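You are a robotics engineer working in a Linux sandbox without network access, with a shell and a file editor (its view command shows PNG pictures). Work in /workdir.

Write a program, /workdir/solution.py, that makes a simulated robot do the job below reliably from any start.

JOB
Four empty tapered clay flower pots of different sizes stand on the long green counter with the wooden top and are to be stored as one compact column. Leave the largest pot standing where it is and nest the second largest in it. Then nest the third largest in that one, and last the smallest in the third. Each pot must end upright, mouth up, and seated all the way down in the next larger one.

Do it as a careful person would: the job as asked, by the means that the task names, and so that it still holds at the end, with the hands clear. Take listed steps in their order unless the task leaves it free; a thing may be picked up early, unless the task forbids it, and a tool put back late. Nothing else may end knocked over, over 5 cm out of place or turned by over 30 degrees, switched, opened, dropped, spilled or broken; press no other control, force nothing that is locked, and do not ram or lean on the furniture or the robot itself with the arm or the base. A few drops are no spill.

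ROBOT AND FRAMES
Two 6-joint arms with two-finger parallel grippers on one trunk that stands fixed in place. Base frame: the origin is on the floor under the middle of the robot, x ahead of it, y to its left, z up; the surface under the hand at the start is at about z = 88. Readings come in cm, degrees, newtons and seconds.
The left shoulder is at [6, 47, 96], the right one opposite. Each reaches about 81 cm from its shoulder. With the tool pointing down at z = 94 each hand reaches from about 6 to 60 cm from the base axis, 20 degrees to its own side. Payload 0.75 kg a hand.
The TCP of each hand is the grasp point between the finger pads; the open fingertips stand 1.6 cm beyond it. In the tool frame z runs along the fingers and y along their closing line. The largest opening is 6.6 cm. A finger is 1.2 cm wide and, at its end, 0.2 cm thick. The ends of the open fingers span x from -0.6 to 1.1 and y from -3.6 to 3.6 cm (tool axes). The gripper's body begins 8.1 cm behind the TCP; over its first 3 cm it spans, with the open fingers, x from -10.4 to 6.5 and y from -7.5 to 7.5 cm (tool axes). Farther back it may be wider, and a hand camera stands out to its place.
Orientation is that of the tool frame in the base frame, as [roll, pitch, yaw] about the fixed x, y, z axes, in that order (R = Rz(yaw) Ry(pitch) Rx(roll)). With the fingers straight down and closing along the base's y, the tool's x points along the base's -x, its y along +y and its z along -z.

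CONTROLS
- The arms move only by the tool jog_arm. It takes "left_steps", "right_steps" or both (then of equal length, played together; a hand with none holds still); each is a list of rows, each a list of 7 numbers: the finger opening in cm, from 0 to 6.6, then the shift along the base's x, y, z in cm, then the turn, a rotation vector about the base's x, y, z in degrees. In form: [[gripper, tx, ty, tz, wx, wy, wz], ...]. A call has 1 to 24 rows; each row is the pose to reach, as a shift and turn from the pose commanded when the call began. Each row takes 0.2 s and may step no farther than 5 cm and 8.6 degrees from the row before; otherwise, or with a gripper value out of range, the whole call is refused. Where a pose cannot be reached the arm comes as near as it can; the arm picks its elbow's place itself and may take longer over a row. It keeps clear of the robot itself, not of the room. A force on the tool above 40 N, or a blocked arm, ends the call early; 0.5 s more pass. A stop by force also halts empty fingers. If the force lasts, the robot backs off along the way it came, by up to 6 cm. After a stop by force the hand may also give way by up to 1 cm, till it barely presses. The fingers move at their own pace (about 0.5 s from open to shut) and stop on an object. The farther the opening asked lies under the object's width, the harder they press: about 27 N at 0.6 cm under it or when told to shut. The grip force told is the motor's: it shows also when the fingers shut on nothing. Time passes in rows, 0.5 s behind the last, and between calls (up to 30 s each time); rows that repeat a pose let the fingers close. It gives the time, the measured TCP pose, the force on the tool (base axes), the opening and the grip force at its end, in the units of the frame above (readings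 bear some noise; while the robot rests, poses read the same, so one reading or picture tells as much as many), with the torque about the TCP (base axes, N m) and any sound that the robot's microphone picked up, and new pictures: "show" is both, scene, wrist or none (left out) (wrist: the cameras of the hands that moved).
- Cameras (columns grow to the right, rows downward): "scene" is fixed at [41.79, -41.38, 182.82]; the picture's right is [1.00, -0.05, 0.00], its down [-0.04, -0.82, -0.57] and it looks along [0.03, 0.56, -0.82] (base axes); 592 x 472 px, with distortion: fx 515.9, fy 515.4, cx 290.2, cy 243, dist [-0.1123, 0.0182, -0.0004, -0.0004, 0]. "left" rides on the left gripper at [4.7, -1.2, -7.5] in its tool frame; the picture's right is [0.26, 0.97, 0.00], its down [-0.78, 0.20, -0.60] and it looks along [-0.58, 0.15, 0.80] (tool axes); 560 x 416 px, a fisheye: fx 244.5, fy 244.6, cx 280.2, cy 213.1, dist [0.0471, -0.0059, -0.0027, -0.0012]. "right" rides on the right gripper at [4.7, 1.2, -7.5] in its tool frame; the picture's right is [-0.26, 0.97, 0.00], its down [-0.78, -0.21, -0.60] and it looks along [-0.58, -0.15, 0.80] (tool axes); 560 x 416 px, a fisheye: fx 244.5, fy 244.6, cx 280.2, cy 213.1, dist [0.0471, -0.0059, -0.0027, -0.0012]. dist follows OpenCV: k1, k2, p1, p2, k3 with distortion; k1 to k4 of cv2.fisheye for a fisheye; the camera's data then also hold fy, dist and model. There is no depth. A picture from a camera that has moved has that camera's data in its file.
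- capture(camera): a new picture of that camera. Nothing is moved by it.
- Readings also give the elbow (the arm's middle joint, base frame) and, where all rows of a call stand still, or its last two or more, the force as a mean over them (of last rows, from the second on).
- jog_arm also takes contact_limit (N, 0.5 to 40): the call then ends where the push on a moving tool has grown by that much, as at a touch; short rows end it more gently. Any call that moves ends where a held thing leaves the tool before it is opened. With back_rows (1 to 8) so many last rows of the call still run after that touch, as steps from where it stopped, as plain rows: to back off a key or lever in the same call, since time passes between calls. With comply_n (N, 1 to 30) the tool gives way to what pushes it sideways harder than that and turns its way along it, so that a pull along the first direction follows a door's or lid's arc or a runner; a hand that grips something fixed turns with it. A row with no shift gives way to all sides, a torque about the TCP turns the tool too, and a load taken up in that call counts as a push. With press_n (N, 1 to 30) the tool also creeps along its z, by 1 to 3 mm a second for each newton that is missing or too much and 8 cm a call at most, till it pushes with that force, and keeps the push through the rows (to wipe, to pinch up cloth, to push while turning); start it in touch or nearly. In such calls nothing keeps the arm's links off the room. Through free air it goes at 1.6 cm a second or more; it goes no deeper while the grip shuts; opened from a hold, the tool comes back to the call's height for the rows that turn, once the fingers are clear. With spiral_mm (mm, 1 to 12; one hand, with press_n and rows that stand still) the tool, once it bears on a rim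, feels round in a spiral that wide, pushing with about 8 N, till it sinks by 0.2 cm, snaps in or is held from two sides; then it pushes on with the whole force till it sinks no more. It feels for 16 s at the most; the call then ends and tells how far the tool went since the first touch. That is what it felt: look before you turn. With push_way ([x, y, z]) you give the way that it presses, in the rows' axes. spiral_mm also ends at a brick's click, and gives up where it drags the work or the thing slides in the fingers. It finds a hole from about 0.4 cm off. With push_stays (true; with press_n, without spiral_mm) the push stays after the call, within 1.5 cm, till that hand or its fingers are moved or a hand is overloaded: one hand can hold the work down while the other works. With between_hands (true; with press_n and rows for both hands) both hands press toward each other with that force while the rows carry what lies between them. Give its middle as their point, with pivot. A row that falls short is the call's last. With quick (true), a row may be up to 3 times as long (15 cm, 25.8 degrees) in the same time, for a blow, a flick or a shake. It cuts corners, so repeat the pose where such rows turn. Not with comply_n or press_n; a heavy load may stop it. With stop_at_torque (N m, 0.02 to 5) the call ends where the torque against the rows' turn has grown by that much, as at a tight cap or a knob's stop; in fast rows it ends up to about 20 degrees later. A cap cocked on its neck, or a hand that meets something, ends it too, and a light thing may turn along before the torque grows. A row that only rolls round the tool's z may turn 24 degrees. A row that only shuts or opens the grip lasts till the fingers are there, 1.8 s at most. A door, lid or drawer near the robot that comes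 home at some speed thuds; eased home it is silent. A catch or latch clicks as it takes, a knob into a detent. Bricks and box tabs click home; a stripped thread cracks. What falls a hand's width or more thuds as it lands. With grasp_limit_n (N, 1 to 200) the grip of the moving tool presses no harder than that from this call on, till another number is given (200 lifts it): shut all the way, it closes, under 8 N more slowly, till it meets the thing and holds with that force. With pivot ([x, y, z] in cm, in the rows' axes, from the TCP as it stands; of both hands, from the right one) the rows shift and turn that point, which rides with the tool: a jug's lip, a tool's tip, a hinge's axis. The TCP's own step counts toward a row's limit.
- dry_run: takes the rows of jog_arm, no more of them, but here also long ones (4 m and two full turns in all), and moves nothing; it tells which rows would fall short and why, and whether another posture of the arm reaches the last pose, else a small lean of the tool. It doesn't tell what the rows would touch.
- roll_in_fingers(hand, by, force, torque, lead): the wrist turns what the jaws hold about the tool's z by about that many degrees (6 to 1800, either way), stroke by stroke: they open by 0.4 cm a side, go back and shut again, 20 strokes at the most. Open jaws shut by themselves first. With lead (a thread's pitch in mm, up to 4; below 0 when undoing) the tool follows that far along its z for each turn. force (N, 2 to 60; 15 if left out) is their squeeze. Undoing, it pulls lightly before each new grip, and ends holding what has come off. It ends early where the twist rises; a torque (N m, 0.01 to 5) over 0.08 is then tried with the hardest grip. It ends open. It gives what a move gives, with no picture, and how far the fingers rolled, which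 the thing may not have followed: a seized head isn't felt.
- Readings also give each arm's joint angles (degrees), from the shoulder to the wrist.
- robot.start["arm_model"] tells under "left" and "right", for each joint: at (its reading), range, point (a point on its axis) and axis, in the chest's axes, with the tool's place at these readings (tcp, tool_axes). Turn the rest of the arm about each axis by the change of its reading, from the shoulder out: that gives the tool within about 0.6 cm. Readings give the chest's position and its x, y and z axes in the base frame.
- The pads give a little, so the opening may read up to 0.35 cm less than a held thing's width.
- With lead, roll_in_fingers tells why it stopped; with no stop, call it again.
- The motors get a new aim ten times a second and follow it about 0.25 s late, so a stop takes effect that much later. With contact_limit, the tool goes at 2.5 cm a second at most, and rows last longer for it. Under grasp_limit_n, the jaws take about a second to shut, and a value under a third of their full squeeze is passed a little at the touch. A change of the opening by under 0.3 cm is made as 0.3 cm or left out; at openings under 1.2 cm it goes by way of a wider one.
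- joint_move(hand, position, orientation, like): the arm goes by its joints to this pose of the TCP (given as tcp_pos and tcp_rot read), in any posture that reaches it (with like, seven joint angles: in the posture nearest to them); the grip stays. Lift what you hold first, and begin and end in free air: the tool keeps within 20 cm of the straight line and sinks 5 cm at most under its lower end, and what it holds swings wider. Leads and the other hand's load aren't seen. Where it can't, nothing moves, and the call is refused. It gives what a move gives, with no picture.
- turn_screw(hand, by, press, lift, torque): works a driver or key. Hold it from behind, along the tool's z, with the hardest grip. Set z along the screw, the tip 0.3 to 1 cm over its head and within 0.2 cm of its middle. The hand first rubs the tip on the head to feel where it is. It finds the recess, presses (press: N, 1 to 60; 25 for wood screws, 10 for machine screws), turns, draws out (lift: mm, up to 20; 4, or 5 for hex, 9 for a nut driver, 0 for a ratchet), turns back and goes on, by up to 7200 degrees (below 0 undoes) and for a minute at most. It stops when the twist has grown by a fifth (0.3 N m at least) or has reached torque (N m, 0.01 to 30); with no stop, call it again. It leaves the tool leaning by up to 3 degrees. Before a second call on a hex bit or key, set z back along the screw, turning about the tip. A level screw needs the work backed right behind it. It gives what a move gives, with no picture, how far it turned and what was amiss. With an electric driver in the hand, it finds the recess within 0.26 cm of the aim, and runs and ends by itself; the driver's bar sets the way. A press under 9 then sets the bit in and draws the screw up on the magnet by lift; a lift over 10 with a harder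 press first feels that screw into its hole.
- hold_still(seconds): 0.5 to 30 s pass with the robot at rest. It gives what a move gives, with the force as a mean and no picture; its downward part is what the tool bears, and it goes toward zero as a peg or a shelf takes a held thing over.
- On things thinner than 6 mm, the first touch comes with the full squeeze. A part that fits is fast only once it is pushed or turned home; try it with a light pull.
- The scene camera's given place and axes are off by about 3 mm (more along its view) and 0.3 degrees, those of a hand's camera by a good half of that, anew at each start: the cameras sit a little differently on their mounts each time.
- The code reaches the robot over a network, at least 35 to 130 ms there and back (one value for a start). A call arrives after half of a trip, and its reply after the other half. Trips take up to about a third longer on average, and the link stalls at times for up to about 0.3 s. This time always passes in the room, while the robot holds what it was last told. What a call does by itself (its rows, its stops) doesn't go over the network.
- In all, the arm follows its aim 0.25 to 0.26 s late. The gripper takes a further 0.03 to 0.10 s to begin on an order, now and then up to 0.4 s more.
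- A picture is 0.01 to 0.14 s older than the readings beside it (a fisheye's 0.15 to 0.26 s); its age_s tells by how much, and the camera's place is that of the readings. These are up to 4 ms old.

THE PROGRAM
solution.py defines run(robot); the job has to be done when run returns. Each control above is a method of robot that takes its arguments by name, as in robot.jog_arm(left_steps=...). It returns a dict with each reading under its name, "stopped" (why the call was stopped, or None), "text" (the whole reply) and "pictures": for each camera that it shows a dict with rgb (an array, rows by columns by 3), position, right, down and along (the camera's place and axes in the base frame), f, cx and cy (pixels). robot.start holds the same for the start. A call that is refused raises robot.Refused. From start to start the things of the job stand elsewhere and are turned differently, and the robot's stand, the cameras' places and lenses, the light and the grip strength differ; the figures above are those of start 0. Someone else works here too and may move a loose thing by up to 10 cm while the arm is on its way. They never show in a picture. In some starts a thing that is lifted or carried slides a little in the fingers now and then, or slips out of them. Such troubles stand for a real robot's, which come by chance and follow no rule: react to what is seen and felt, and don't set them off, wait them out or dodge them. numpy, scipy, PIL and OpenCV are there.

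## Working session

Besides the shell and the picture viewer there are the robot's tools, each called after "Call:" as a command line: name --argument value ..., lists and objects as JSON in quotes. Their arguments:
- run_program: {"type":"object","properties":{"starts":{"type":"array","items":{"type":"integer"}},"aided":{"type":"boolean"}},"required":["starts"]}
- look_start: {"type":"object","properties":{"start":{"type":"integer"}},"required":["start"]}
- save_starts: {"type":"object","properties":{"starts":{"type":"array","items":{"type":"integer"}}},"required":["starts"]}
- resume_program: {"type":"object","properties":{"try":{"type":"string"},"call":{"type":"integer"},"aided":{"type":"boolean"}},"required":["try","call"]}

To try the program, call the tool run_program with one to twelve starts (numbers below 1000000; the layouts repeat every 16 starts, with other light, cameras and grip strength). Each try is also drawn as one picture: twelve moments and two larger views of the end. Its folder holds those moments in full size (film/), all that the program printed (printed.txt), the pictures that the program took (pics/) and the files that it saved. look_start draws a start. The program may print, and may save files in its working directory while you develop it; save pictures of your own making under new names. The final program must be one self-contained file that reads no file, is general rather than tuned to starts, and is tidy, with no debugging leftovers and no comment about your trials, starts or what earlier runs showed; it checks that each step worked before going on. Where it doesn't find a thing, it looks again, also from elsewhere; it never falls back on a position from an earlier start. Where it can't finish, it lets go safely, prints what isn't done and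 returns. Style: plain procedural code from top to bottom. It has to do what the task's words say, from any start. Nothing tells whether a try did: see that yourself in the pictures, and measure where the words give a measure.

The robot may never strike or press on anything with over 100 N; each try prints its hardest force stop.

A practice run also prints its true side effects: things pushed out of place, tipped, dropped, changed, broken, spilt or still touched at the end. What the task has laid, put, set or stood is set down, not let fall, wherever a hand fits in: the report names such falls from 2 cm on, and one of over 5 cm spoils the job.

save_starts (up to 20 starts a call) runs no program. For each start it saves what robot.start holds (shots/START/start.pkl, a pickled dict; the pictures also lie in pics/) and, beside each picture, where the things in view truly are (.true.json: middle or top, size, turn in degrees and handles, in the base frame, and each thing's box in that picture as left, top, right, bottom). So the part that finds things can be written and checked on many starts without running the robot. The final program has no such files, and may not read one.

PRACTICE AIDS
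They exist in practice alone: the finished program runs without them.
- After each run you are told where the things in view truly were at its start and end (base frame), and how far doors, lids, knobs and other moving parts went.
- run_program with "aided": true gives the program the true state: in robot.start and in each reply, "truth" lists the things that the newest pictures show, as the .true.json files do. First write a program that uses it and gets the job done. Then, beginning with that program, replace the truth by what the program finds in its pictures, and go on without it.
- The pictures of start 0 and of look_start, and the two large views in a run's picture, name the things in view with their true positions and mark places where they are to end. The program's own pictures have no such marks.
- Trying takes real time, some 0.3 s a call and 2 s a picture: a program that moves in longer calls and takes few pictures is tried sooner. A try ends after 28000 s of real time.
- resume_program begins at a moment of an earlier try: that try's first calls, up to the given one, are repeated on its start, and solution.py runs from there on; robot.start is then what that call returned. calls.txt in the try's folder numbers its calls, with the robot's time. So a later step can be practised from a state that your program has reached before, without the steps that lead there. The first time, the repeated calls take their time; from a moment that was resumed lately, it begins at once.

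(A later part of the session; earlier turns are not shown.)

```bash
cd /workdir && ls && cp -r src tmp/src_v4 && wc -l src/*.py && cat src/a_head.py src/b_vision.py
```

```text
build.py
dev
pics
runs
shots
solution.py
src
start0
tmp
  136 src/a_head.py
  279 src/b_vision.py
   62 src/c_mill.py
  114 src/d_arm.py
  185 src/e_plan.py
  299 src/f_steps.py
 1075 total
"""Nest four clay flower pots into one column, largest first.

Each pot is pinched by its collar, with the hand tilted as far as the arm's reach asks for, and is
guided into the largest pot by the hand's own camera. Lengths are in cm and angles in degrees.
A pot is a dict of its diameter ("size"), the middle of its mouth ("mouth") and its "axis".
A pose is a pair of the TCP's position and the tool's rotation matrix.
"""
import cv2
import numpy as np
from scipy.ndimage import map_coordinates
from scipy.spatial.transform import Rotation

UP = np.array([0.0, 0.0, 1.0])
COUNTER = 88.0
HANDS = ("left", "right")

# The pots: diameters, and the other measures as shares of the diameter.
SIZES = (11.0, 9.0, 7.0, 6.0)
HEIGHT, COLLAR, SHOULDER_WIDTH, FOOT_WIDTH = 0.9, 0.175, 0.95, 0.63
WALL = 0.46
LARGEST = SIZES[0]

# A pot's wall has eight flats, and it sinks all the way only with its flats along those of the next larger pot.
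# The fingers shut to less than FLAT on a flat. Below: how far a rim lies above the next larger one, seated and caught.
FLAT_TO_FLAT, FLAT = 45, 0.52
SEATED = {9.0: -0.92, 7.0: -1.25, 6.0: 0.9}
CAUGHT = {9.0: -0.25, 7.0: -0.3, 6.0: 1.75}

# The grip: how deep the fingertips reach below the rim, and the stations (back, lift) on the way there.
PINCH_DEPTH = {11.0: 1.1, 9.0: 0.95, 7.0: 0.7, 6.0: 0.7}
APPROACH = ((7, 5), (0, 3.2), (0, 0))
WIDE, READY, LOOSE, SHUT = 6.6, 3.0, 1.3, 0.0
LIGHTLY, FIRMLY = 3, 200

# The coffee mill on the wall, as upright cylinders round its crank's pivot: x, y, radius, bottom, top.
CRANK_HEIGHT = 109.5
MILL = np.array([[-7.5, -7.5, 1.6, 108, 111], [-5, -7, 1.6, 108, 111], [-4, -3.5, 1.6, 108.5, 110.5], [-3.5, 0, 1.6, 108.3, 110.7],
                 [2, 0, 3.6, 103.5, 114], [8, 0, 3.6, 106, 113], [2.2, 0, 5.3, 113, 126], [113, 0, 100, 0, 200]])

# The arms: shoulders, links, and the play that friction gives each joint to either side.
SHOULDER = {"left": np.array([6.0, 47.0, 96.0]), "right": np.array([6.0, -47.0, 96.0])}
UPPER_ARM, FOREARM, HAND_LENGTH = 30.58, 30.0, 19.97
PARKING = {"left": np.array([28.0, 45.0, 114.0]), "right": np.array([28.0, -47.0, 114.0])}
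FULL_STRETCH = 56.8
JOINT_RANGE = np.array([[-120, 120], [-60, 78], [0, 150], [-165, 165], [12, 122], [-165, 165]])
PLAY = np.array([0.13, 1.1, 0.38, 0.05, 0.2, 0.08])

# A finger, slice by slice along the tool's z: z, x from and to, y from and to beyond half the opening.
FINGERTIP = np.array([0.4, 0.0, 1.85])
FINGER = np.array([[1.85, -0.2, 1.0, -0.05, 0.4], [0.0, -0.8, 1.4, 0.1, 1.25], [-2.0, -1.6, 1.9, 0.25, 2.0],
                   [-3.6, -2.2, 2.3, 0.35, 2.4], [-4.5, -2.6, 3.1, 0.4, 2.5], [-5.5, -3.0, 3.6, 0.4, 2.6],
                   [-7.0, -3.0, 3.6, 0.4, 2.6]])

# The hand as spheres in the tool's frame: x, y, z, radius.
HAND = np.array([[0.3, -1.8, 0.9, 0.7], [0.3, 1.8, 0.9, 0.7], [0.2, -2.2, -1.5, 1.4], [0.2, 2.2, -1.5, 1.4],
                 [0.2, -2.6, -4.5, 2.2], [0.2, 2.6, -4.5, 2.2], [0, -5, -9.5, 2.8], [0, 0, -9.5, 2.8], [0, 5, -9.5, 2.8],
                 [4.9, 0, -8, 1.9], [-1, 0, -13, 4], [-1, 0, -17, 3.5], [0, 0, -21, 4], [-9.3, 0, -11.5, 3.5]])


# ---------------------------------------------------------------- geometry

def unit(v):
    return v / (np.linalg.norm(v, axis=-1, keepdims=True) + 1e-12)


def level(v):
    return v * [1.0, 1.0, 0.0]


def gap(a, b):
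    """Horizontal distance."""
    return float(np.linalg.norm(level(a - b)))


def turn(vector):
    return Rotation.from_rotvec(vector, degrees=True).as_matrix()


def turn_between(start, end):
    return Rotation.from_matrix(end @ start.T).as_rotvec(degrees=True)


def angle(a, b):
    return float(np.degrees(np.arctan2(np.linalg.norm(np.cross(a, b)), a @ b)))


def align(a, b):
    """The smallest rotation that takes direction a to direction b."""
    return turn(unit(np.cross(a, b)) * angle(a, b))


def across(axis):
    """Two directions at right angles to the axis and to each other."""
    first = unit(np.cross(axis, np.eye(3)[np.argmin(np.abs(axis))]))
    return first, np.cross(axis, first)


def grid(*ranges):
    return np.stack(np.meshgrid(*ranges, indexing="ij"), -1).reshape(-1, len(ranges))


def span(reach, step):
    count = int(round(reach / step))
    return np.arange(-count, count + 1) * step


def make_pot(size, mouth, axis=UP):
    return {"size": size, "mouth": np.array(mouth, float), "axis": np.array(axis, float)}


def standing(size, place):
    return make_pot(size, [place[0], place[1], COUNTER + HEIGHT * size])


def ring(pot, width, depth, count=24):
    """Points round a pot; width and depth are shares of its diameter."""
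    first, second = across(pot["axis"])
    phase = np.linspace(0, 2 * np.pi, count, endpoint=False)[:, None]
    spokes = np.cos(phase) * first + np.sin(phase) * second
    return pot["mouth"] + pot["size"] * (width / 2 * spokes - depth * pot["axis"])


def finger_points(side, opening, heights):
    """Points of a finger in the tool's frame, for each of some heights along the tool's z."""
    x_from, x_to, y_from, y_to = (np.interp(-heights, -FINGER[:, 0], FINGER[:, k])[:, None] for k in range(1, 5))
    x, y = grid(np.linspace(0, 1, 7), np.linspace(0, 1, 3)).T
    return np.stack([x_from + x * (x_to - x_from), side * (opening / 2 + y_from + y * (y_to - y_from)), heights[:, None] + 0 * x], -1)


def carried(pot, pose):
    """A pot that is given in the tool's frame, in the base frame."""
    return make_pot(pot["size"], pose[0] + pose[1] @ pot["mouth"], pose[1] @ pot["axis"])


def in_tool(pot, pose):
    return make_pot(pot["size"], (pot["mouth"] - pose[0]) @ pose[1], pot["axis"] @ pose[1])


# ---------------------------------------------------------------- pictures

def project(view, points):
    x, y, z = np.moveaxis((points - view["eye"]) @ view["axes"].T, -1, 0)
    k = view["dist"]
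    radius = np.hypot(x, y) + 1e-9
    off_axis = np.arctan2(radius, z)
    if view["model"] == "fisheye":
        t = np.minimum(off_axis, 1.6)
        scale = t * (1 + k[0] * t ** 2 + k[1] * t ** 4 + k[2] * t ** 6 + k[3] * t ** 8) / radius
    else:
        t = np.tan(np.minimum(off_axis, 0.85))
        scale = t * (1 + k[0] * t ** 2 + k[1] * t ** 4 + k[4] * t ** 6) / radius
    return np.stack([view["f"] * scale * x + view["cx"], view["fy"] * scale * y + view["cy"]], -1)


def sample(image, pixels, order=1):
    return map_coordinates(image, [pixels[..., 1], pixels[..., 0]], order=order, cval=0.0)


def paint(mask, view, points, value=0):
    hull = cv2.convexHull(np.round(project(view, points)).astype(np.int32))
    cv2.fillConvexPoly(mask, hull, value)


def paint_pot(mask, view, pot, value=0):
    paint(mask, view, np.vstack([ring(pot, 1, 0), ring(pot, 1, COLLAR)]), value)
    paint(mask, view, np.vstack([ring(pot, SHOULDER_WIDTH, COLLAR), ring(pot, FOOT_WIDTH, HEIGHT)]), value)


def open_to(view, in_front=()):
    """The part of a picture that neither the fingers nor the given pots cover."""
    mask = view["open"].copy()
    for pot in in_front:
        paint_pot(mask, view, pot)
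    return cv2.erode(mask, np.ones((5, 5), np.uint8), borderValue=0).astype(np.float32)


def open_against(view, pot, behind):
    """The same for a pot before another one, without that part of its outline where clay meets clay."""
    inside = np.zeros_like(view["open"])
    paint_pot(inside, view, pot, 1)
    inside = cv2.erode(inside, np.ones((13, 13), np.uint8))
    return np.maximum(open_to(view, [behind]), open_to(view) * inside)


def make_view(shot, pose=None, read_pose=None, opening=None):
    """Colour maps and camera of a picture. A hand's camera is carried from the read pose to the given one."""
    view = {key: shot[key] for key in ("f", "fy", "cx", "cy", "dist", "model")}
    left, _, right = np.linalg.svd(np.array([shot["right"], shot["down"], shot["along"]], float))
    view["axes"], view["eye"] = left @ right, np.array(shot["position"], float)
    rgb = cv2.GaussianBlur(shot["rgb"].astype(np.float32), (0, 0), 0.8)
    view["open"] = np.ones(rgb.shape[:2], np.uint8)
    if pose is not None:
        correction = pose[1] @ read_pose[1].T
        view["eye"] = pose[0] + correction @ (view["eye"] - read_pose[0])
        view["axes"] = view["axes"] @ correction.T
        rows, columns = np.indices(rgb.shape[:2])
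        view["open"][np.hypot(columns - view["cx"], rows - view["cy"]) > 1.12 * view["f"]] = 0
        for side in (-1, 1):
            slices = finger_points(side, opening, FINGER[:, 0])
            for near, far in zip(slices, slices[1:]):
                paint(view["open"], view, pose[0] + np.vstack([near, far]) @ pose[1].T)
    logs = np.log(rgb + 3)
    view["light"] = logs.mean(2)
    view["red"] = logs @ np.float32([1.0, -1.64, 0.6])
    view["tint"] = logs[..., 0] - logs[..., 2]
    view["warm"] = np.clip((view["tint"] - 0.35) / 0.2, 0, 1)
    top = project(view, grid(np.arange(28, 80, 1.5), np.arange(-50, 40, 1.5), [COUNTER]))
    top = top[sample(view["warm"] * view["open"], top, 0) > 0.9]
    wood = np.percentile(sample(view["red"], top, 0), 45) if len(top) > 30 else np.median(view["red"])
    view["clay"] = np.clip((view["red"] - wood - 0.03) / 0.11, 0, 1) * view["warm"]
    return view


# ---------------------------------------------------------------- pots in pictures

def cone_outline(eye, mouths, axes, top, bottom, count):
    """Outline of cone sections seen from the eye; top and bottom are (radius, depth below the mouth).

    Gives points, a step along the outline at each, and which of them belong to the outline.
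    """
    to_eye = eye - mouths
    rise = np.sum(to_eye * axes, -1, keepdims=True)
    aside = to_eye - rise * axes
    toward, sideways = unit(aside)[:, None], np.cross(axes, unit(aside))[:, None]
    slope = (top[0] - bottom[0]) / (bottom[1] - top[1])
    edge = np.arccos(np.clip((top[0] + slope * (rise + top[1])) / (np.linalg.norm(aside, axis=-1, keepdims=True) + 1e-9), -1, 1))
    round_about = np.linspace(-np.pi, np.pi, count, endpoint=False) + 0 * edge
    down = (np.arange(max(2, int(count * (bottom[1] - top[1]) / (2 * np.pi * top[0])))) + 0.5)
    down = down / len(down) + 0 * edge
    phase = np.hstack([round_about, round_about[:, ::2], edge + 0 * down, -edge + 0 * down])
    share = np.hstack([0 * round_about, 0 * round_about[:, ::2] + 1, down, down])
    facing = np.abs(phase) < edge
    on_top, on_bottom = share == 0, share == 1
    seen = np.where(on_top, facing != (rise > -top[1]),
                    np.where(on_bottom, facing != (rise < -bottom[1]), (edge > 0.25) & (edge < 2.9)))
    spokes = np.cos(phase)[..., None] * toward + np.sin(phase)[..., None] * sideways
    radius, depth = (top[i] + share * (bottom[i] - top[i]) for i in (0, 1))
    points = mouths[:, None] + radius[..., None] * spokes - depth[..., None] * axes[:, None]
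    along = np.where((on_top | on_bottom)[..., None], np.cross(axes[:, None], spokes), axes[:, None] + slope * spokes)
    return points, along, seen


def score_poses(view, size, mouths, axes, slack, mask):
    """How well the clay colour ends at the outline of a pot at each of many poses: at best 1."""
    axes = np.broadcast_to(axes, mouths.shape)
    points, along, seen = cone_outline(view["eye"], mouths, axes, (0.505 * size, 0.03 * size),
                                       (FOOT_WIDTH / 2 * size, HEIGHT * size), 20)
    outward = unit(np.cross(along, points - view["eye"]))
    outward *= np.sign(np.sum(outward * (points - (mouths - 0.4 * size * axes)[:, None]), -1, keepdims=True))
    inner, outer = project(view, points - slack * outward), project(view, points + slack * outward)
    usable = seen * sample(mask, inner, 0) * sample(mask, outer, 0)
    inside = sample(view["clay"], inner)
    fit = inside - sample(view["clay"], outer) - 0.3 * (1 - inside)
    return (fit * usable).sum(1) / (0.65 * usable.sum(1) + 0.35 * seen.sum(1) + 1e-9)


def pot_edges(view, pot, rim_only):
    """Points on a pot's visible edges, their outward normals in the picture, and which lie on the rim's top."""
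    size, mouth, axis = pot["size"], pot["mouth"], pot["axis"]
    to_eye = view["eye"] - mouth
    rise = to_eye @ axis
    count = int(np.clip(0.45 * view["f"] * size / np.linalg.norm(to_eye), 28, 64))
    points, along, rim_top = [], [], []
    if not rim_only:
        collar = (size / 2, 0.0), (size / 2, COLLAR * size)
        body = (SHOULDER_WIDTH / 2 * size, COLLAR * size), (FOOT_WIDTH / 2 * size, HEIGHT * size)
        for part, other in ((collar, body), (body, collar)):
            spots, steps, seen = (a[0] for a in cone_outline(view["eye"], mouth[None], axis[None], *part, count))
            rays = spots - view["eye"]
            for share in np.linspace(0, 1, 5):
                radius, depth = (other[0][i] + share * (other[1][i] - other[0][i]) for i in (0, 1))
                crossing = rays * ((-depth - rise) / (rays @ axis + 1e-9))[:, None] + to_eye + depth * axis
                seen = seen & (np.linalg.norm(crossing, axis=1) > radius)
            points.append(spots[seen])
            along.append(steps[seen])
            rim_top.append(np.zeros(seen.sum()))
    if rise > 0.15 * size:
        for width, side in ((1 - 2 * WALL / size, -1), (1, 1))[:1 + rim_only]:
            spots = ring(pot, width, 0, count)
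            spokes = unit(spots - mouth)
            seen = rim_only | (spokes @ unit(to_eye) > -0.5 * unit(to_eye) @ axis + 0.45 * (1 - unit(to_eye) @ axis))
            points.append(spots[seen])
            along.append(np.cross(axis, spokes[seen]))
            rim_top.append(np.full(seen.sum(), side))
    if not points:
        return np.zeros((0, 3)), np.zeros((0, 2)), np.zeros(0)
    points, along, rim_top = np.vstack(points), np.vstack(along), np.hstack(rim_top)
    pixels = project(view, points)
    normals = unit(project(view, points + 0.01 * along) - pixels)[:, ::-1] * [1, -1]
    inward = np.where(rim_top[:, None] == 0, mouth - 0.3 * size * axis, mouth) - points
    normals *= -np.sign(np.sum(normals * (project(view, points + 0.01 * inward) - pixels), 1, keepdims=True))
    return points, normals, rim_top


def find_edges(view, mask, pixels, normals, rim_top, reach):
    """For each outline point the offset of the best edge along its normal, and that edge's strength."""
    offsets = np.arange(-reach - 1.5, reach + 1.6, 0.5)
    lines = pixels[:, None] + offsets[:, None] * normals[:, None]
    red, light, clay = (sample(view[name], lines) for name in ("red", "light", "clay"))
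    red, light = red[:, :-6] - red[:, 6:], light[:, 1:-5] - light[:, 5:-1]
    outline = (0.7 * np.tanh(red / 0.14) + 0.55 * np.tanh(np.abs(light) / 0.25)) * (0.4 + 0.6 * clay[:, :-6])
    strength = np.where(rim_top[:, None] == 0, outline, np.tanh(rim_top[:, None] * light / 0.4))
    visible = sample(mask, lines, 0)
    visible = visible[:, :-6] * visible[:, 6:]
    offsets = offsets[3:-3]
    best = np.argmax(strength * visible * (1 - 0.35 * (offsets / reach) ** 2), 1)
    usable = visible[:, len(offsets) // 2] > 0
    return offsets[best], np.clip(strength[np.arange(len(best)), best], 0, 1) * usable, usable


def fit_pot(view, start, prior, spread, mask, reaches, rim_only=False):
    """Fit a pot's edges to a picture, held to the prior by spread (cm across, cm up, degrees of lean).

    The result also tells the share of its visible edges that were found ("match") and their number ("support").
    """
    pot = make_pot(start["size"], start["mouth"], start["axis"])
    stiffness = 1 / np.array([spread[0], spread[0], spread[1], spread[2], spread[2]])
    for reach in reaches:
        points, normals, rim_top = pot_edges(view, pot, rim_only)
        if len(points) < 8:
            return dict(pot, match=0.0, support=0.0)
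        pixels = project(view, points)
        offsets, strength, usable = find_edges(view, mask, pixels, normals, rim_top, reach)
        tolerance = 1.0 + 0.006 * pot["size"] * view["f"] / np.linalg.norm(points - view["eye"], axis=1)
        pivots = np.array(across(pot["axis"]))
        motions = [np.broadcast_to(e, points.shape) for e in np.eye(3)]
        motions += [np.radians(np.cross(pivot, points - pot["mouth"])) for pivot in pivots]
        slopes = np.stack([np.sum((project(view, points + 0.01 * m) - pixels) * normals, 1) / 0.01 for m in motions], 1)
        pull = np.r_[prior["mouth"] - pot["mouth"], pivots @ np.degrees(np.cross(pot["axis"], prior["axis"]))]
        step = np.zeros(5)
        for width in (reach, reach / 2, reach / 4, reach / 4):
            weights = 0.5 * strength / (1 + ((offsets - slopes @ step) / np.maximum(width, tolerance)) ** 2) ** 2
            step = np.linalg.solve((slopes.T * weights) @ slopes + np.diag(stiffness ** 2),
                                   (slopes.T * weights) @ offsets + stiffness ** 2 * pull)
        pot["mouth"], pot["axis"] = pot["mouth"] + step[:3], turn(step[3:] @ pivots) @ pot["axis"]
    found = np.minimum(strength / 0.45, 1) * (np.abs(offsets - slopes @ step) < tolerance)
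    return dict(pot, match=float(found.sum() / max(usable.sum(), 1)), support=float(found.sum()))


def peaks(scores, places, apart, count):
    """Indices of the best scores whose places lie apart."""
    scores, chosen = scores.copy(), []
    for _ in range(count):
        chosen.append(int(np.argmax(scores)))
        scores[np.linalg.norm(places - places[chosen[-1]], axis=1) < apart] = -9
    return chosen


def refit(view, pot, doubt, lean, mask):
    """The best fit of a pot that is expected at a pose, give or take doubt (cm across and up) and lean (degrees)."""
    mouths = pot["mouth"] + grid(span(doubt[0], doubt[0] / 7), span(doubt[0], doubt[0] / 7), span(doubt[1], doubt[1] / 2))
    scores = score_poses(view, pot["size"], mouths, pot["axis"], 0.25 + doubt[0] / 14, mask)
    starts = [pot] + [dict(pot, mouth=mouths[index]) for index in peaks(scores, mouths, doubt[0] / 3, 3)]
    best = dict(pot, match=0.0, support=0.0)
    dice = np.random.default_rng(0)
    for trial in range(14):
        if trial >= len(starts):
            if best["match"] > 0.8:
                break
            base = best if trial % 2 else pot
            starts.append(make_pot(pot["size"], base["mouth"] + 0.3 * dice.normal(size=3) * np.minimum([doubt[0], doubt[0], doubt[1]], 1.5),
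                                   turn(0.7 * lean * dice.normal(size=3)) @ base["axis"]))
        fit = fit_pot(view, starts[trial], pot, (doubt[0] / 2, doubt[1] / 2, lean / 2), mask, (10, 7, 5, 4, 4, 4))
        if fit["match"] * fit["support"] > best["match"] * best["support"]:
            best = fit
    return best


def find_rim(view, mask, column, rims, size):
    """Where a pot's rim shows as a bright ring in the column, whose other rims lie at the given heights.

    Gives its height above the next larger rim, and how clear the ring is: at best 1.
    """
    outer = rims[SIZES[SIZES.index(size) - 1]]
    rises, scores = np.arange(SEATED[size] - 0.5, CAUGHT[size] + 0.5, 0.05), []
    for height in outer + rises:
        visible = mask
        for other, above in rims.items():
            if above > height + 0.1:
                mouth = np.zeros(mask.shape, np.uint8)
                paint(mouth, view, ring(dict(column, size=other), 1 - 2 * WALL / other, -above / other), 1)
                visible = visible * mouth
        rings = [project(view, ring(dict(column, size=size), 1 - (1.1 * WALL + inset) / size, -height / size, 72)) for inset in (0, -0.8, 0.8)]
        on_rim, *beside = (sample(view["light"], pixels) for pixels in rings)
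        usable = sample(visible, rings[0], 0)
        scores.append(np.tanh((on_rim - beside) / 0.3).mean(0) @ usable / max(usable.sum(), 30))
    return rises[np.argmax(scores)], max(scores)


def standing_pots(view, sizes, in_front=()):
    """Search the whole counter for standing pots; gives those that are found, by size."""
    places = grid(np.arange(22, 86, 0.8), np.arange(-54, 40, 0.8))
    mask = open_to(view, in_front)
    fits = []
    for size in SIZES:
        mouths = np.c_[places, np.full(len(places), COUNTER + HEIGHT * size)]
        core = project(view, mouths - 0.3 * size * UP)
        mouths = mouths[sample(cv2.blur(view["clay"] * mask, (9, 9)), core, 0) > 0.15]
        if len(mouths):
            scores = score_poses(view, size, mouths, UP, 0.55, mask)
            for index in peaks(scores, mouths, 3.0, 5):
                if scores[index] > 0.2:
                    guess = make_pot(size, mouths[index])
                    loose = (2.0, 0.3, 1.0) if view["model"] != "fisheye" else (3.0, 1.2, 3.0)
                    pot = fit_pot(view, guess, guess, loose, mask, (3, 2, 2, 2))
                    colour = score_poses(view, size, pot["mouth"][None], pot["axis"], 0.35, mask)[0]
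                    fits.append(dict(pot, score=colour + 0.5 * pot["match"]))
    found = {}
    for pot in sorted(fits, key=lambda p: -p["score"]):
        apart = all(gap(pot["mouth"], other["mouth"]) > 0.45 * (pot["size"] + other["size"]) for other in found.values())
        if pot["score"] > 0.75 and apart and pot["size"] not in found:
            found[pot["size"]] = pot
    return {size: pot for size, pot in found.items() if size in sizes}
```

```bash
cd /workdir && cat src/c_mill.py src/d_arm.py src/e_plan.py
```

```text
# ---------------------------------------------------------------- the coffee mill and its glass

def contrast(view, colour, full, high, low, places):
    """How much a colour map is higher at some points of a thing than at others, for many places of it: at best 1.

    A place is x, y and the turn (a rotation vector) by which the camera's view is off.
    """
    mask, values = open_to(view), []
    for offsets in (high, low):
        points = offsets + level(places[:, :3])[:, None]
        pixels = project(view, points + np.cross(np.radians(places[:, None, 2:]), points - view["eye"]))
        values.append((sample(view[colour], pixels), sample(mask, pixels, 0)))
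    usable = values[0][1] * values[1][1]
    return (np.tanh((values[0][0] - values[1][0]) / full) * usable).sum(1) / (0.6 * usable.sum(1) + 0.4 * len(high))


def score_mill(view, places, slack):
    """Match the edges of the mill's dark body, bright hub, wooden knob and board, and the foot of the wall."""
    def disc(x, y, radius):
        return [x, y, CRANK_HEIGHT] + radius * np.array([[0, np.cos(a), np.sin(a)] for a in np.arange(12) * np.pi / 6])

    def board(grow):
        return np.vstack([grid([13.3], [-6.4 - grow, 6.4 + grow], np.arange(92, 114, 3.0)), grid([13.3], span(4, 2), [90.2 - grow])])

    def wall(rise):
        return grid([14.3], span(20, 4), [COUNTER + rise])

    near = 0.6 * slack
    return (contrast(view, "light", 0.7, disc(-1, 0, 3.3 + near), disc(-1, 0, 3.3 - near), places)
            + contrast(view, "light", 0.7, disc(-4.9, 0, 1 - near), disc(-4.9, 0, 1 + near), places) / 2
            + contrast(view, "tint", 0.4, disc(-7.4, -7.5, 1.4 - near), disc(-7.4, -7.5, 1.4 + near), places)
            + contrast(view, "tint", 0.4, board(-slack), board(slack), places) * 1.5
            + contrast(view, "tint", 0.4, wall(-slack), wall(slack), places)) / 5


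def find_mill(view):
    """The place of the wall mill, with the turn by which the view is off, and how well it matches."""
    places = grid(np.arange(62, 90, 4.0), np.arange(-55, 5, 1.2), [0], span(6, 1.5), [0])
    scores = score_mill(view, places, 1.5)
    dice = np.random.default_rng(0)
    for slack, spread in ((1.3, 1.0), (1.1, 0.8), (0.9, 0.5), (0.7, 0.35), (0.6, 0.25), (0.5, 0.15), (0.4, 0.1), (0.4, 0.05)):
        best = places[np.argsort(-scores)[:12]]
        steps = spread * dice.normal(size=(1800, 5)) * [3, 0.8, 2.5, 1.2, 3]
        steps[:, 1] -= np.radians(steps[:, 4]) * (best[0, 0] - view["eye"][0])
        steps[:, 1] += steps[:, 0] * (best[0, 1] - view["eye"][1]) / (best[0, 0] - view["eye"][0])
        places = np.vstack([best, np.tile(best, (150, 1)) + steps])
        scores = score_mill(view, places, slack) - 0.0005 * np.sum(places[:, 2:] ** 2, 1)
    return places[np.argmax(scores)], scores.max()


def find_glass(view, mill):
    """The place under the mill where a glass dulls the wood's colour."""
    toward = unit(level(view["eye"] - mill[:3]))
    sides = np.cross(UP, toward) * np.array([[-1], [1]] * 3)
    spokes = np.vstack([sides, unit(toward + 0.6 * sides[:2]), toward])
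    rise = np.array([1, 1, 3, 3, 5, 5, 0, 0, 0])[:, None]
    middles, radii, slack = (COUNTER + rise) * UP, 2.9 + 0.11 * rise, np.where(rise > 0, 0.6, 1.2)
    places = mill + grid(span(9, 0.5), span(10, 0.5), [0], [0], [0])
    scores = contrast(view, "tint", 0.5, middles + (radii + slack) * spokes, middles + (radii - slack) * spokes, places)
    return places[np.argmax(scores)], scores.max()


# ---------------------------------------------------------------- the arms

def joints_of(hand, position, rotation):
    """Waist, shoulder, elbow, roll, pitch and spin for one pose or many, and the wrist's distance from the shoulder."""
    wrist = position - HAND_LENGTH * rotation[..., 2] - SHOULDER[hand]
    stretch = np.linalg.norm(wrist, axis=-1)
    elbow = np.arccos(np.clip((stretch ** 2 - UPPER_ARM ** 2 - FOREARM ** 2) / (2 * UPPER_ARM * FOREARM), -1, 1))
    waist = np.arctan2(wrist[..., 1], wrist[..., 0])
    shoulder = np.arccos(wrist[..., 2] / stretch) - np.arctan2(FOREARM * np.sin(elbow), UPPER_ARM + FOREARM * np.cos(elbow))
    forearm = Rotation.from_euler("ZY", np.stack([waist, shoulder + elbow], -1))
    wrist_joints = (forearm.inv() * Rotation.from_matrix(rotation)).as_euler("ZYZ")
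    return np.degrees(np.concatenate([np.stack([waist, shoulder, elbow], -1), wrist_joints], -1)), stretch


def pose_of(hand, joints):
    upper_arm = Rotation.from_euler("ZY", joints[:2], degrees=True)
    forearm = upper_arm * Rotation.from_euler("Y", joints[2], degrees=True)
    tool = (forearm * Rotation.from_euler("ZYZ", joints[3:], degrees=True)).as_matrix()
    return SHOULDER[hand] + upper_arm.apply(UPPER_ARM * UP) + forearm.apply(FOREARM * UP) + HAND_LENGTH * tool[:, 2], tool


def read_pose(state, hand):
    reading = state["reading"]
    return (np.array(reading[hand + "_tcp_pos"], float),
            Rotation.from_euler("xyz", reading[hand + "_tcp_rot"], degrees=True).as_matrix())


def hand_pose(state, hand):
    """The read pose, corrected by the lean that the hand's camera has shown."""
    position, rotation = read_pose(state, hand)
    return position, rotation @ state["lean"][hand]


def shifted(pose, shift):
    return pose[0] + shift, pose[1]


def subdivide(poses, longest, widest):
    fine = [poses[0]]
    for start, end in zip(poses, poses[1:]):
        shift, spin = end[0] - start[0], turn_between(start[1], end[1])
        count = int(max(1, np.ceil(np.linalg.norm(shift) / longest), np.ceil(np.linalg.norm(spin) / widest)))
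        fine += [(start[0] + share * shift, turn(share * spin) @ start[1]) for share in np.arange(1, count + 1) / count]
    return fine


def drive(state, hand, path, step=2.5, free=True):
    """Take a hand through some poses; tells whether nothing stopped it.

    Each joint's aim leads by the play that its friction gives it, and falls back to the middle of that play once the
    hand is there. What a short move in free air misses by tells how wide the play is.
    """
    start = state["aim"].pop(hand, None) or read_pose(state, hand)
    poses = subdivide([start] + [(position, rotation @ state["lean"][hand].T) for position, rotation in path], step, 5.0)
    joints = [joints_of(hand, *pose)[0] for pose in poses]
    aims, lead, (low, high) = [start], np.zeros(6), state["play"][hand]
    for before, after in zip(joints, joints[1:]):
        lead = np.clip(lead + 8 * (after - before), low, high)
        aims.append(pose_of(hand, after + lead))
    middle = (low + high) / 2
    aims = subdivide(aims + [aims[-1]] * 3 + [pose_of(hand, joints[-1] + middle)], 4.8, 8.3)
    for first in range(0, len(aims) - 1, 24):
        origin = aims[first]
        rows = [[state["opening"][hand], *(position - origin[0]).tolist(), *turn_between(origin[1], rotation).tolist()]
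                for position, rotation in aims[first + 1:first + 25]]
        state["reading"] = state["robot"].jog_arm(**{hand + "_steps": rows})
        if state["reading"]["stopped"] or "out of reach" in state["reading"]["text"]:
            return False
    if not free:
        state["aim"][hand] = poses[-1]
    elif np.linalg.norm(poses[-1][0] - start[0]) < 2:
        miss = joints_of(hand, *read_pose(state, hand))[0] - joints[-1]
        low, high = low + miss * (lead > low), high + miss * (lead < high)
    state["play"][hand] = np.clip(low - middle, -2.2 * PLAY, 0), np.clip(high - middle, 0, 2.2 * PLAY)
    return True


def reach(state, hand, path, within=0.3, step=2.5):
    """Drive along a path and correct what the readings show of the rest; tells whether the hand is there."""
    goal = path[-1]
    for _ in range(3):
        if not drive(state, hand, path, step):
            return False
        (position, rotation), path = hand_pose(state, hand), [goal]
        miss = np.linalg.norm(goal[0] - position)
        if miss < within and np.linalg.norm(turn_between(rotation, goal[1])) < 2:
            break
    return miss < within + 0.5


def set_fingers(state, hand, opening, force=FIRMLY):
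    """Open or shut the fingers; gives the opening that they come to."""
    state["opening"][hand] = opening
    rows = [[opening, 0, 0, 0, 0, 0, 0]] * (8 if force == LIGHTLY else 3)
    state["reading"] = state["robot"].jog_arm(**{hand + "_steps": rows}, grasp_limit_n=force)
    return state["reading"][hand + "_opening"]


def hand_view(state, hand):
    shot = state["robot"].capture(camera=hand)["pictures"][hand]
    return make_view(shot, hand_pose(state, hand), read_pose(state, hand), state["reading"][hand + "_opening"])


def scene_view(state):
    return make_view(state["robot"].capture(camera="scene")["pictures"]["scene"])


def tilted(heading, tilt, axis=UP):
    """The tool's rotation that points down the axis, tilted toward the heading, with the fingers closing across both."""
    along = heading * np.sin(np.radians(tilt)) - axis * np.cos(np.radians(tilt))
    closing = np.cross(axis, heading)
    return np.stack([np.cross(closing, along), closing, along], -1)


# ---------------------------------------------------------------- planning

def obstacles(state, leave_out=()):
    """What stands about, as upright cylinders: x, y, radius, bottom, top."""
    rows = list(state["fixtures"])
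    for size, pot in state["pots"].items():
        if size not in leave_out:
            hull = np.vstack([ring(pot, 1, 0), ring(pot, FOOT_WIDTH, HEIGHT)])
            middle = hull.mean(0)
            rows.append([*middle[:2], np.linalg.norm(level(hull - middle), axis=1).max(), 0, hull[:, 2].max()])
    return np.array(rows).reshape(-1, 5)


def clearance(positions, rotations, cylinders, held=None):
    """The least distance of the hand, and of the pot in it, from the cylinders, for many poses."""
    spheres = HAND
    if held is not None:
        spheres = np.vstack([HAND] + [[*(held["mouth"] - depth * held["size"] * held["axis"]), radius * held["size"]]
                                      for depth, radius in ((0.15, 0.52), (0.55, 0.42))])
    middles = (positions[..., None, :] + spheres[:, :3] @ np.swapaxes(rotations, -1, -2))[..., None, :]
    aside = np.linalg.norm(middles[..., :2] - cylinders[:, :2], axis=-1) - cylinders[:, 2]
    above = np.maximum(middles[..., 2] - cylinders[:, 4], cylinders[:, 3] - middles[..., 2])
    distance = np.hypot(np.maximum(aside, 0), np.maximum(above, 0)) + np.minimum(np.maximum(aside, above), 0)
    return (distance - spheres[:, 3:]).min((-1, -2), initial=99)


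def strain(hand, positions, rotations):
    """A cost for poses that stretch the arm out or bring a joint near its end."""
    joints, stretch = joints_of(hand, positions.reshape(-1, 3), rotations.reshape(-1, 3, 3))
    beyond = np.maximum(np.maximum(JOINT_RANGE[:, 0] - joints, joints - JOINT_RANGE[:, 1]), 0).sum(1)
    cost = 100 * np.maximum(stretch - FULL_STRETCH, 0) + 0.5 * np.maximum(stretch - 54.5, 0) ** 2 + 10 * beyond
    return (cost + (joints[:, 3] / 50) ** 2).reshape(positions.shape[:-1])


def crowding(distance):
    return 1.5 * np.maximum(3.5 - distance, 0) ** 2 + 40 * np.maximum(0.7 - distance, 0)


def pinched(size, tilt, side):
    """A pot in the tool's frame when the fingers are on its collar at one side."""
    heading = np.eye(3)[0]
    rotation = tilted(heading, tilt)
    tip = side * (size - WALL) / 2 * rotation[:, 1] + PINCH_DEPTH[size] * (np.tan(np.radians(tilt)) / 2 * heading - UP)
    return in_tool(make_pot(size, np.zeros(3)), (tip - rotation @ FINGERTIP, rotation))


def holding(held, pot, heading):
    """The pose that puts a held pot where the given one is, with the pads along the heading."""
    own = unit(np.cross([0, 1, 0], held["axis"]))
    heading = unit(heading - pot["axis"] * (heading @ pot["axis"]))
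    rotation = np.stack([heading, np.cross(pot["axis"], heading), pot["axis"]], 1) @ np.stack([own, np.cross(held["axis"], own), held["axis"]])
    return pot["mouth"] - rotation @ held["mouth"], rotation


def withdrawn(pose, back, lift, tilt=0):
    """A pose drawn back against the tool's tilt, lifted, and tilted further."""
    heading = unit(level(pose[1][:, 2]))
    return pose[0] + lift * UP - back * heading, turn(tilt * np.cross(heading, UP)) @ pose[1]


def awkwardness(hand, poses, stations, cylinders):
    """For each pose a cost of taking the hand there through the stations (back, lift, tilt)."""
    stops = [[withdrawn(pose, *station) for station in stations] for pose in poses]
    positions, rotations = (np.array([[stop[k] for stop in row] for row in stops]) for k in (0, 1))
    over_counter = clearance(positions, rotations, np.array([[0, 0, 999, 0, COUNTER]])).min(1)
    return (strain(hand, positions, rotations).max(1) + crowding(clearance(positions, rotations, cylinders).min(1))
            + 40 * np.maximum(1 - over_counter, 0))


def best_heading(hand, held, pot, stations, cylinders, flat=None):
    """The cost and the heading at which a hand best holds a pot at its place and at the stations before it.

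    With the direction of a flat, only headings along that pot's flats count.
    """
    first, step = (across(pot["axis"])[0], 6) if flat is None else (flat, FLAT_TO_FLAT)
    headings = [turn(aside * pot["axis"]) @ first for aside in range(0, 360, step)]
    if pot["axis"][2] > 0.8:
        headings = [heading for heading in headings if heading @ unit(level(pot["mouth"] - SHOULDER[hand])) > 0.4]
    costs = awkwardness(hand, [holding(held, pot, heading) for heading in headings], stations, cylinders)
    return costs.min(), headings[np.argmin(costs)]


def in_column(state, size, rises=PINCH_DEPTH):
    """A pot in the middle of the column, with its rim so far above that of the next larger one."""
    rim = state["rims"][SIZES[SIZES.index(size) - 1]] + rises[size]
    return make_pot(size, state["pots"][LARGEST]["mouth"] + rim * UP)


def entry(state, size):
    """The stations of a pot that goes into the column: foot first over the rim, through the mouth, and near its seat."""
    top = 2.4 + HEIGHT * size + (state["pots"][LARGEST]["mouth"] - in_column(state, size)["mouth"])[2]
    return (1.1, top, 11), (0.5, top - 4.2, 5), (0, 1.3, 0)


def fingers(opening):
    """Points of both fingers in the tool's frame."""
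    return np.vstack([finger_points(side, opening, np.arange(FINGERTIP[2], -5, -0.15)) for side in (-1, 1)]).reshape(-1, 3)


def finger_room(state, pose, opening):
    """How far a hand must rise from a pose for its fingers to clear the rims of the column."""
    points = pose[0] + fingers(opening) @ pose[1].T - state["pots"][LARGEST]["mouth"]
    radii = np.linalg.norm(level(points), axis=1)
    return max(np.max(rim - points[np.abs(radii - (size - WALL) / 2) < WALL / 2, 2], initial=-9) for size, rim in state["rims"].items())


def best_move(state, pot, goal, nesting):
    """The hand, grip and headings that best take a pot to a goal, with their cost."""
    size, moves = pot["size"], []
    around_pot, around_goal = obstacles(state, [size]), obstacles(state, [size, LARGEST] if nesting else [size])
    stations, flat = (entry(state, size), state["flat"]) if nesting else (APPROACH, None)
    for hand in HANDS:
        if max(gap(pot["mouth"], SHOULDER[hand]), gap(goal["mouth"], SHOULDER[hand])) > 79:
            continue
        for tilt in range(21, 72, 3):
            for side in (-1, 1):
                held = pinched(size, tilt, side)
                pick_cost, pick_heading = best_heading(hand, held, pot, APPROACH, around_pot)
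                put_cost, put_heading = best_heading(hand, held, goal, stations, around_goal, flat)
                tilt_cost = 0.35 * tilt + 1.5 * max(tilt - 48, 0) if nesting else 0.15 * tilt
                moves.append({"cost": pick_cost + put_cost + tilt_cost, "hand": hand, "held": held, "side": side, "tilt": tilt,
                              "pick_heading": pick_heading, "put_heading": put_heading, "goal": goal, "nesting": nesting})
    return min(moves, key=lambda move: move["cost"], default={"cost": np.inf})


def plan_pinch(state):
    """The hand, grip and heading that best take the largest pot by its collar."""
    pot, cylinders, moves = state["pots"][LARGEST], obstacles(state, [LARGEST]), []
    for hand in HANDS:
        for tilt, side in grid(range(21, 72, 3), [-1, 1]):
            held = pinched(LARGEST, tilt, side)
            cost, heading = best_heading(hand, held, pot, APPROACH, cylinders)
            moves.append({"cost": cost + 0.35 * tilt, "hand": hand, "held": held, "pick_heading": heading})
    return min(moves, key=lambda move: move["cost"])


def plan_move(state, size):
    """The next move of a pot: into the column, or to a free place from which that goes better."""
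    pot, goal = state["pots"][size], in_column(state, size)
    move = best_move(state, pot, goal, True) if pot["axis"][2] > 0.8 else {"cost": np.inf}
    if move["cost"] < 26:
        return move
    places = grid(np.arange(32, 57, 2.0), np.arange(-24, 17, 2.0), [COUNTER])
    cylinders = obstacles(state, [size])
    room = (np.linalg.norm(places[:, None, :2] - cylinders[:, :2], axis=-1) - cylinders[:, 2]).min(1) - size / 2
    placer = min(HANDS, key=lambda hand: gap(goal["mouth"], SHOULDER[hand]))
    far = [np.maximum(np.linalg.norm(level(places - SHOULDER[hand]), axis=1) - (62 if hand == placer else 68), 0) for hand in HANDS]
    merit = np.minimum(room, 8) - sum(far) - 0.1 * np.linalg.norm(level(places - pot["mouth"]), axis=1)
    best = move["cost"]
    for index in peaks(merit, places, 6.0, 3):
        stop = standing(size, places[index])
        first = best_move(state, pot, stop, False)
        cost = first["cost"] + best_move(state, stop, goal, True)["cost"] + 3 + crowding(room[index] - 1)
        if cost < best:
            best, move = cost, first
    return move if move["cost"] < 90 else None


def travel(state, hand, goal, held=None):
    """Take a hand to a pose by a way that keeps clear of things, and low if it carries a pot."""
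    start, cylinders = hand_pose(state, hand), obstacles(state)
    spin, lowest = turn_between(start[1], goal[1]), min(start[0][2], goal[0][2])
    dice, best = np.random.default_rng(0), start[0] + np.outer([1 / 3, 2 / 3], goal[0] - start[0])
    shares = np.arange(1, 9)[:, None] / 8
    for spread in (9, 5, 2):
        vias = best + spread * dice.normal(size=(150, 2, 3)) * dice.random((150, 1, 1))
        vias[0] = best
        if spread == 9:
            vias[1:7] = [[start[0] + lift * UP, level(goal[0]) + (start[0][2] + lift) * UP] for lift in range(2, 14, 2)]
        vias[..., 2] = np.maximum(vias[..., 2], lowest)
        corners = np.concatenate([np.tile(start[0], (150, 1, 1)), vias, np.tile(goal[0], (150, 1, 1))], 1)
        positions = (corners[:, :-1, None] + shares * np.diff(corners, axis=1)[:, :, None]).reshape(150, -1, 3)
        steps = np.repeat(np.linalg.norm(np.diff(corners, axis=1), axis=-1) + 0.01, 8, 1) / 8
        progress = np.cumsum(steps, 1) / steps.sum(1, keepdims=True)
        rotations = turn(progress.reshape(-1, 1) * spin).reshape(150, -1, 3, 3) @ start[1]
        distance = clearance(positions, rotations, cylinders, held)
        height = 0 if held is None else 0.25 * (positions[..., 2] - lowest)
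        costs = ((1 + height + crowding(distance) + 0.3 * strain(hand, positions, rotations)) * steps).sum(1)
        index = np.argmin(costs)
        best = vias[index]
    if distance[index].min() < min(clearance(*start, cylinders, held) - 0.3, 0):
        return False
    return reach(state, hand, [(positions[index, k], rotations[index, k]) for k in (7, 15, 23)], 0.8, 3.0 if held is None else 2.0)
```

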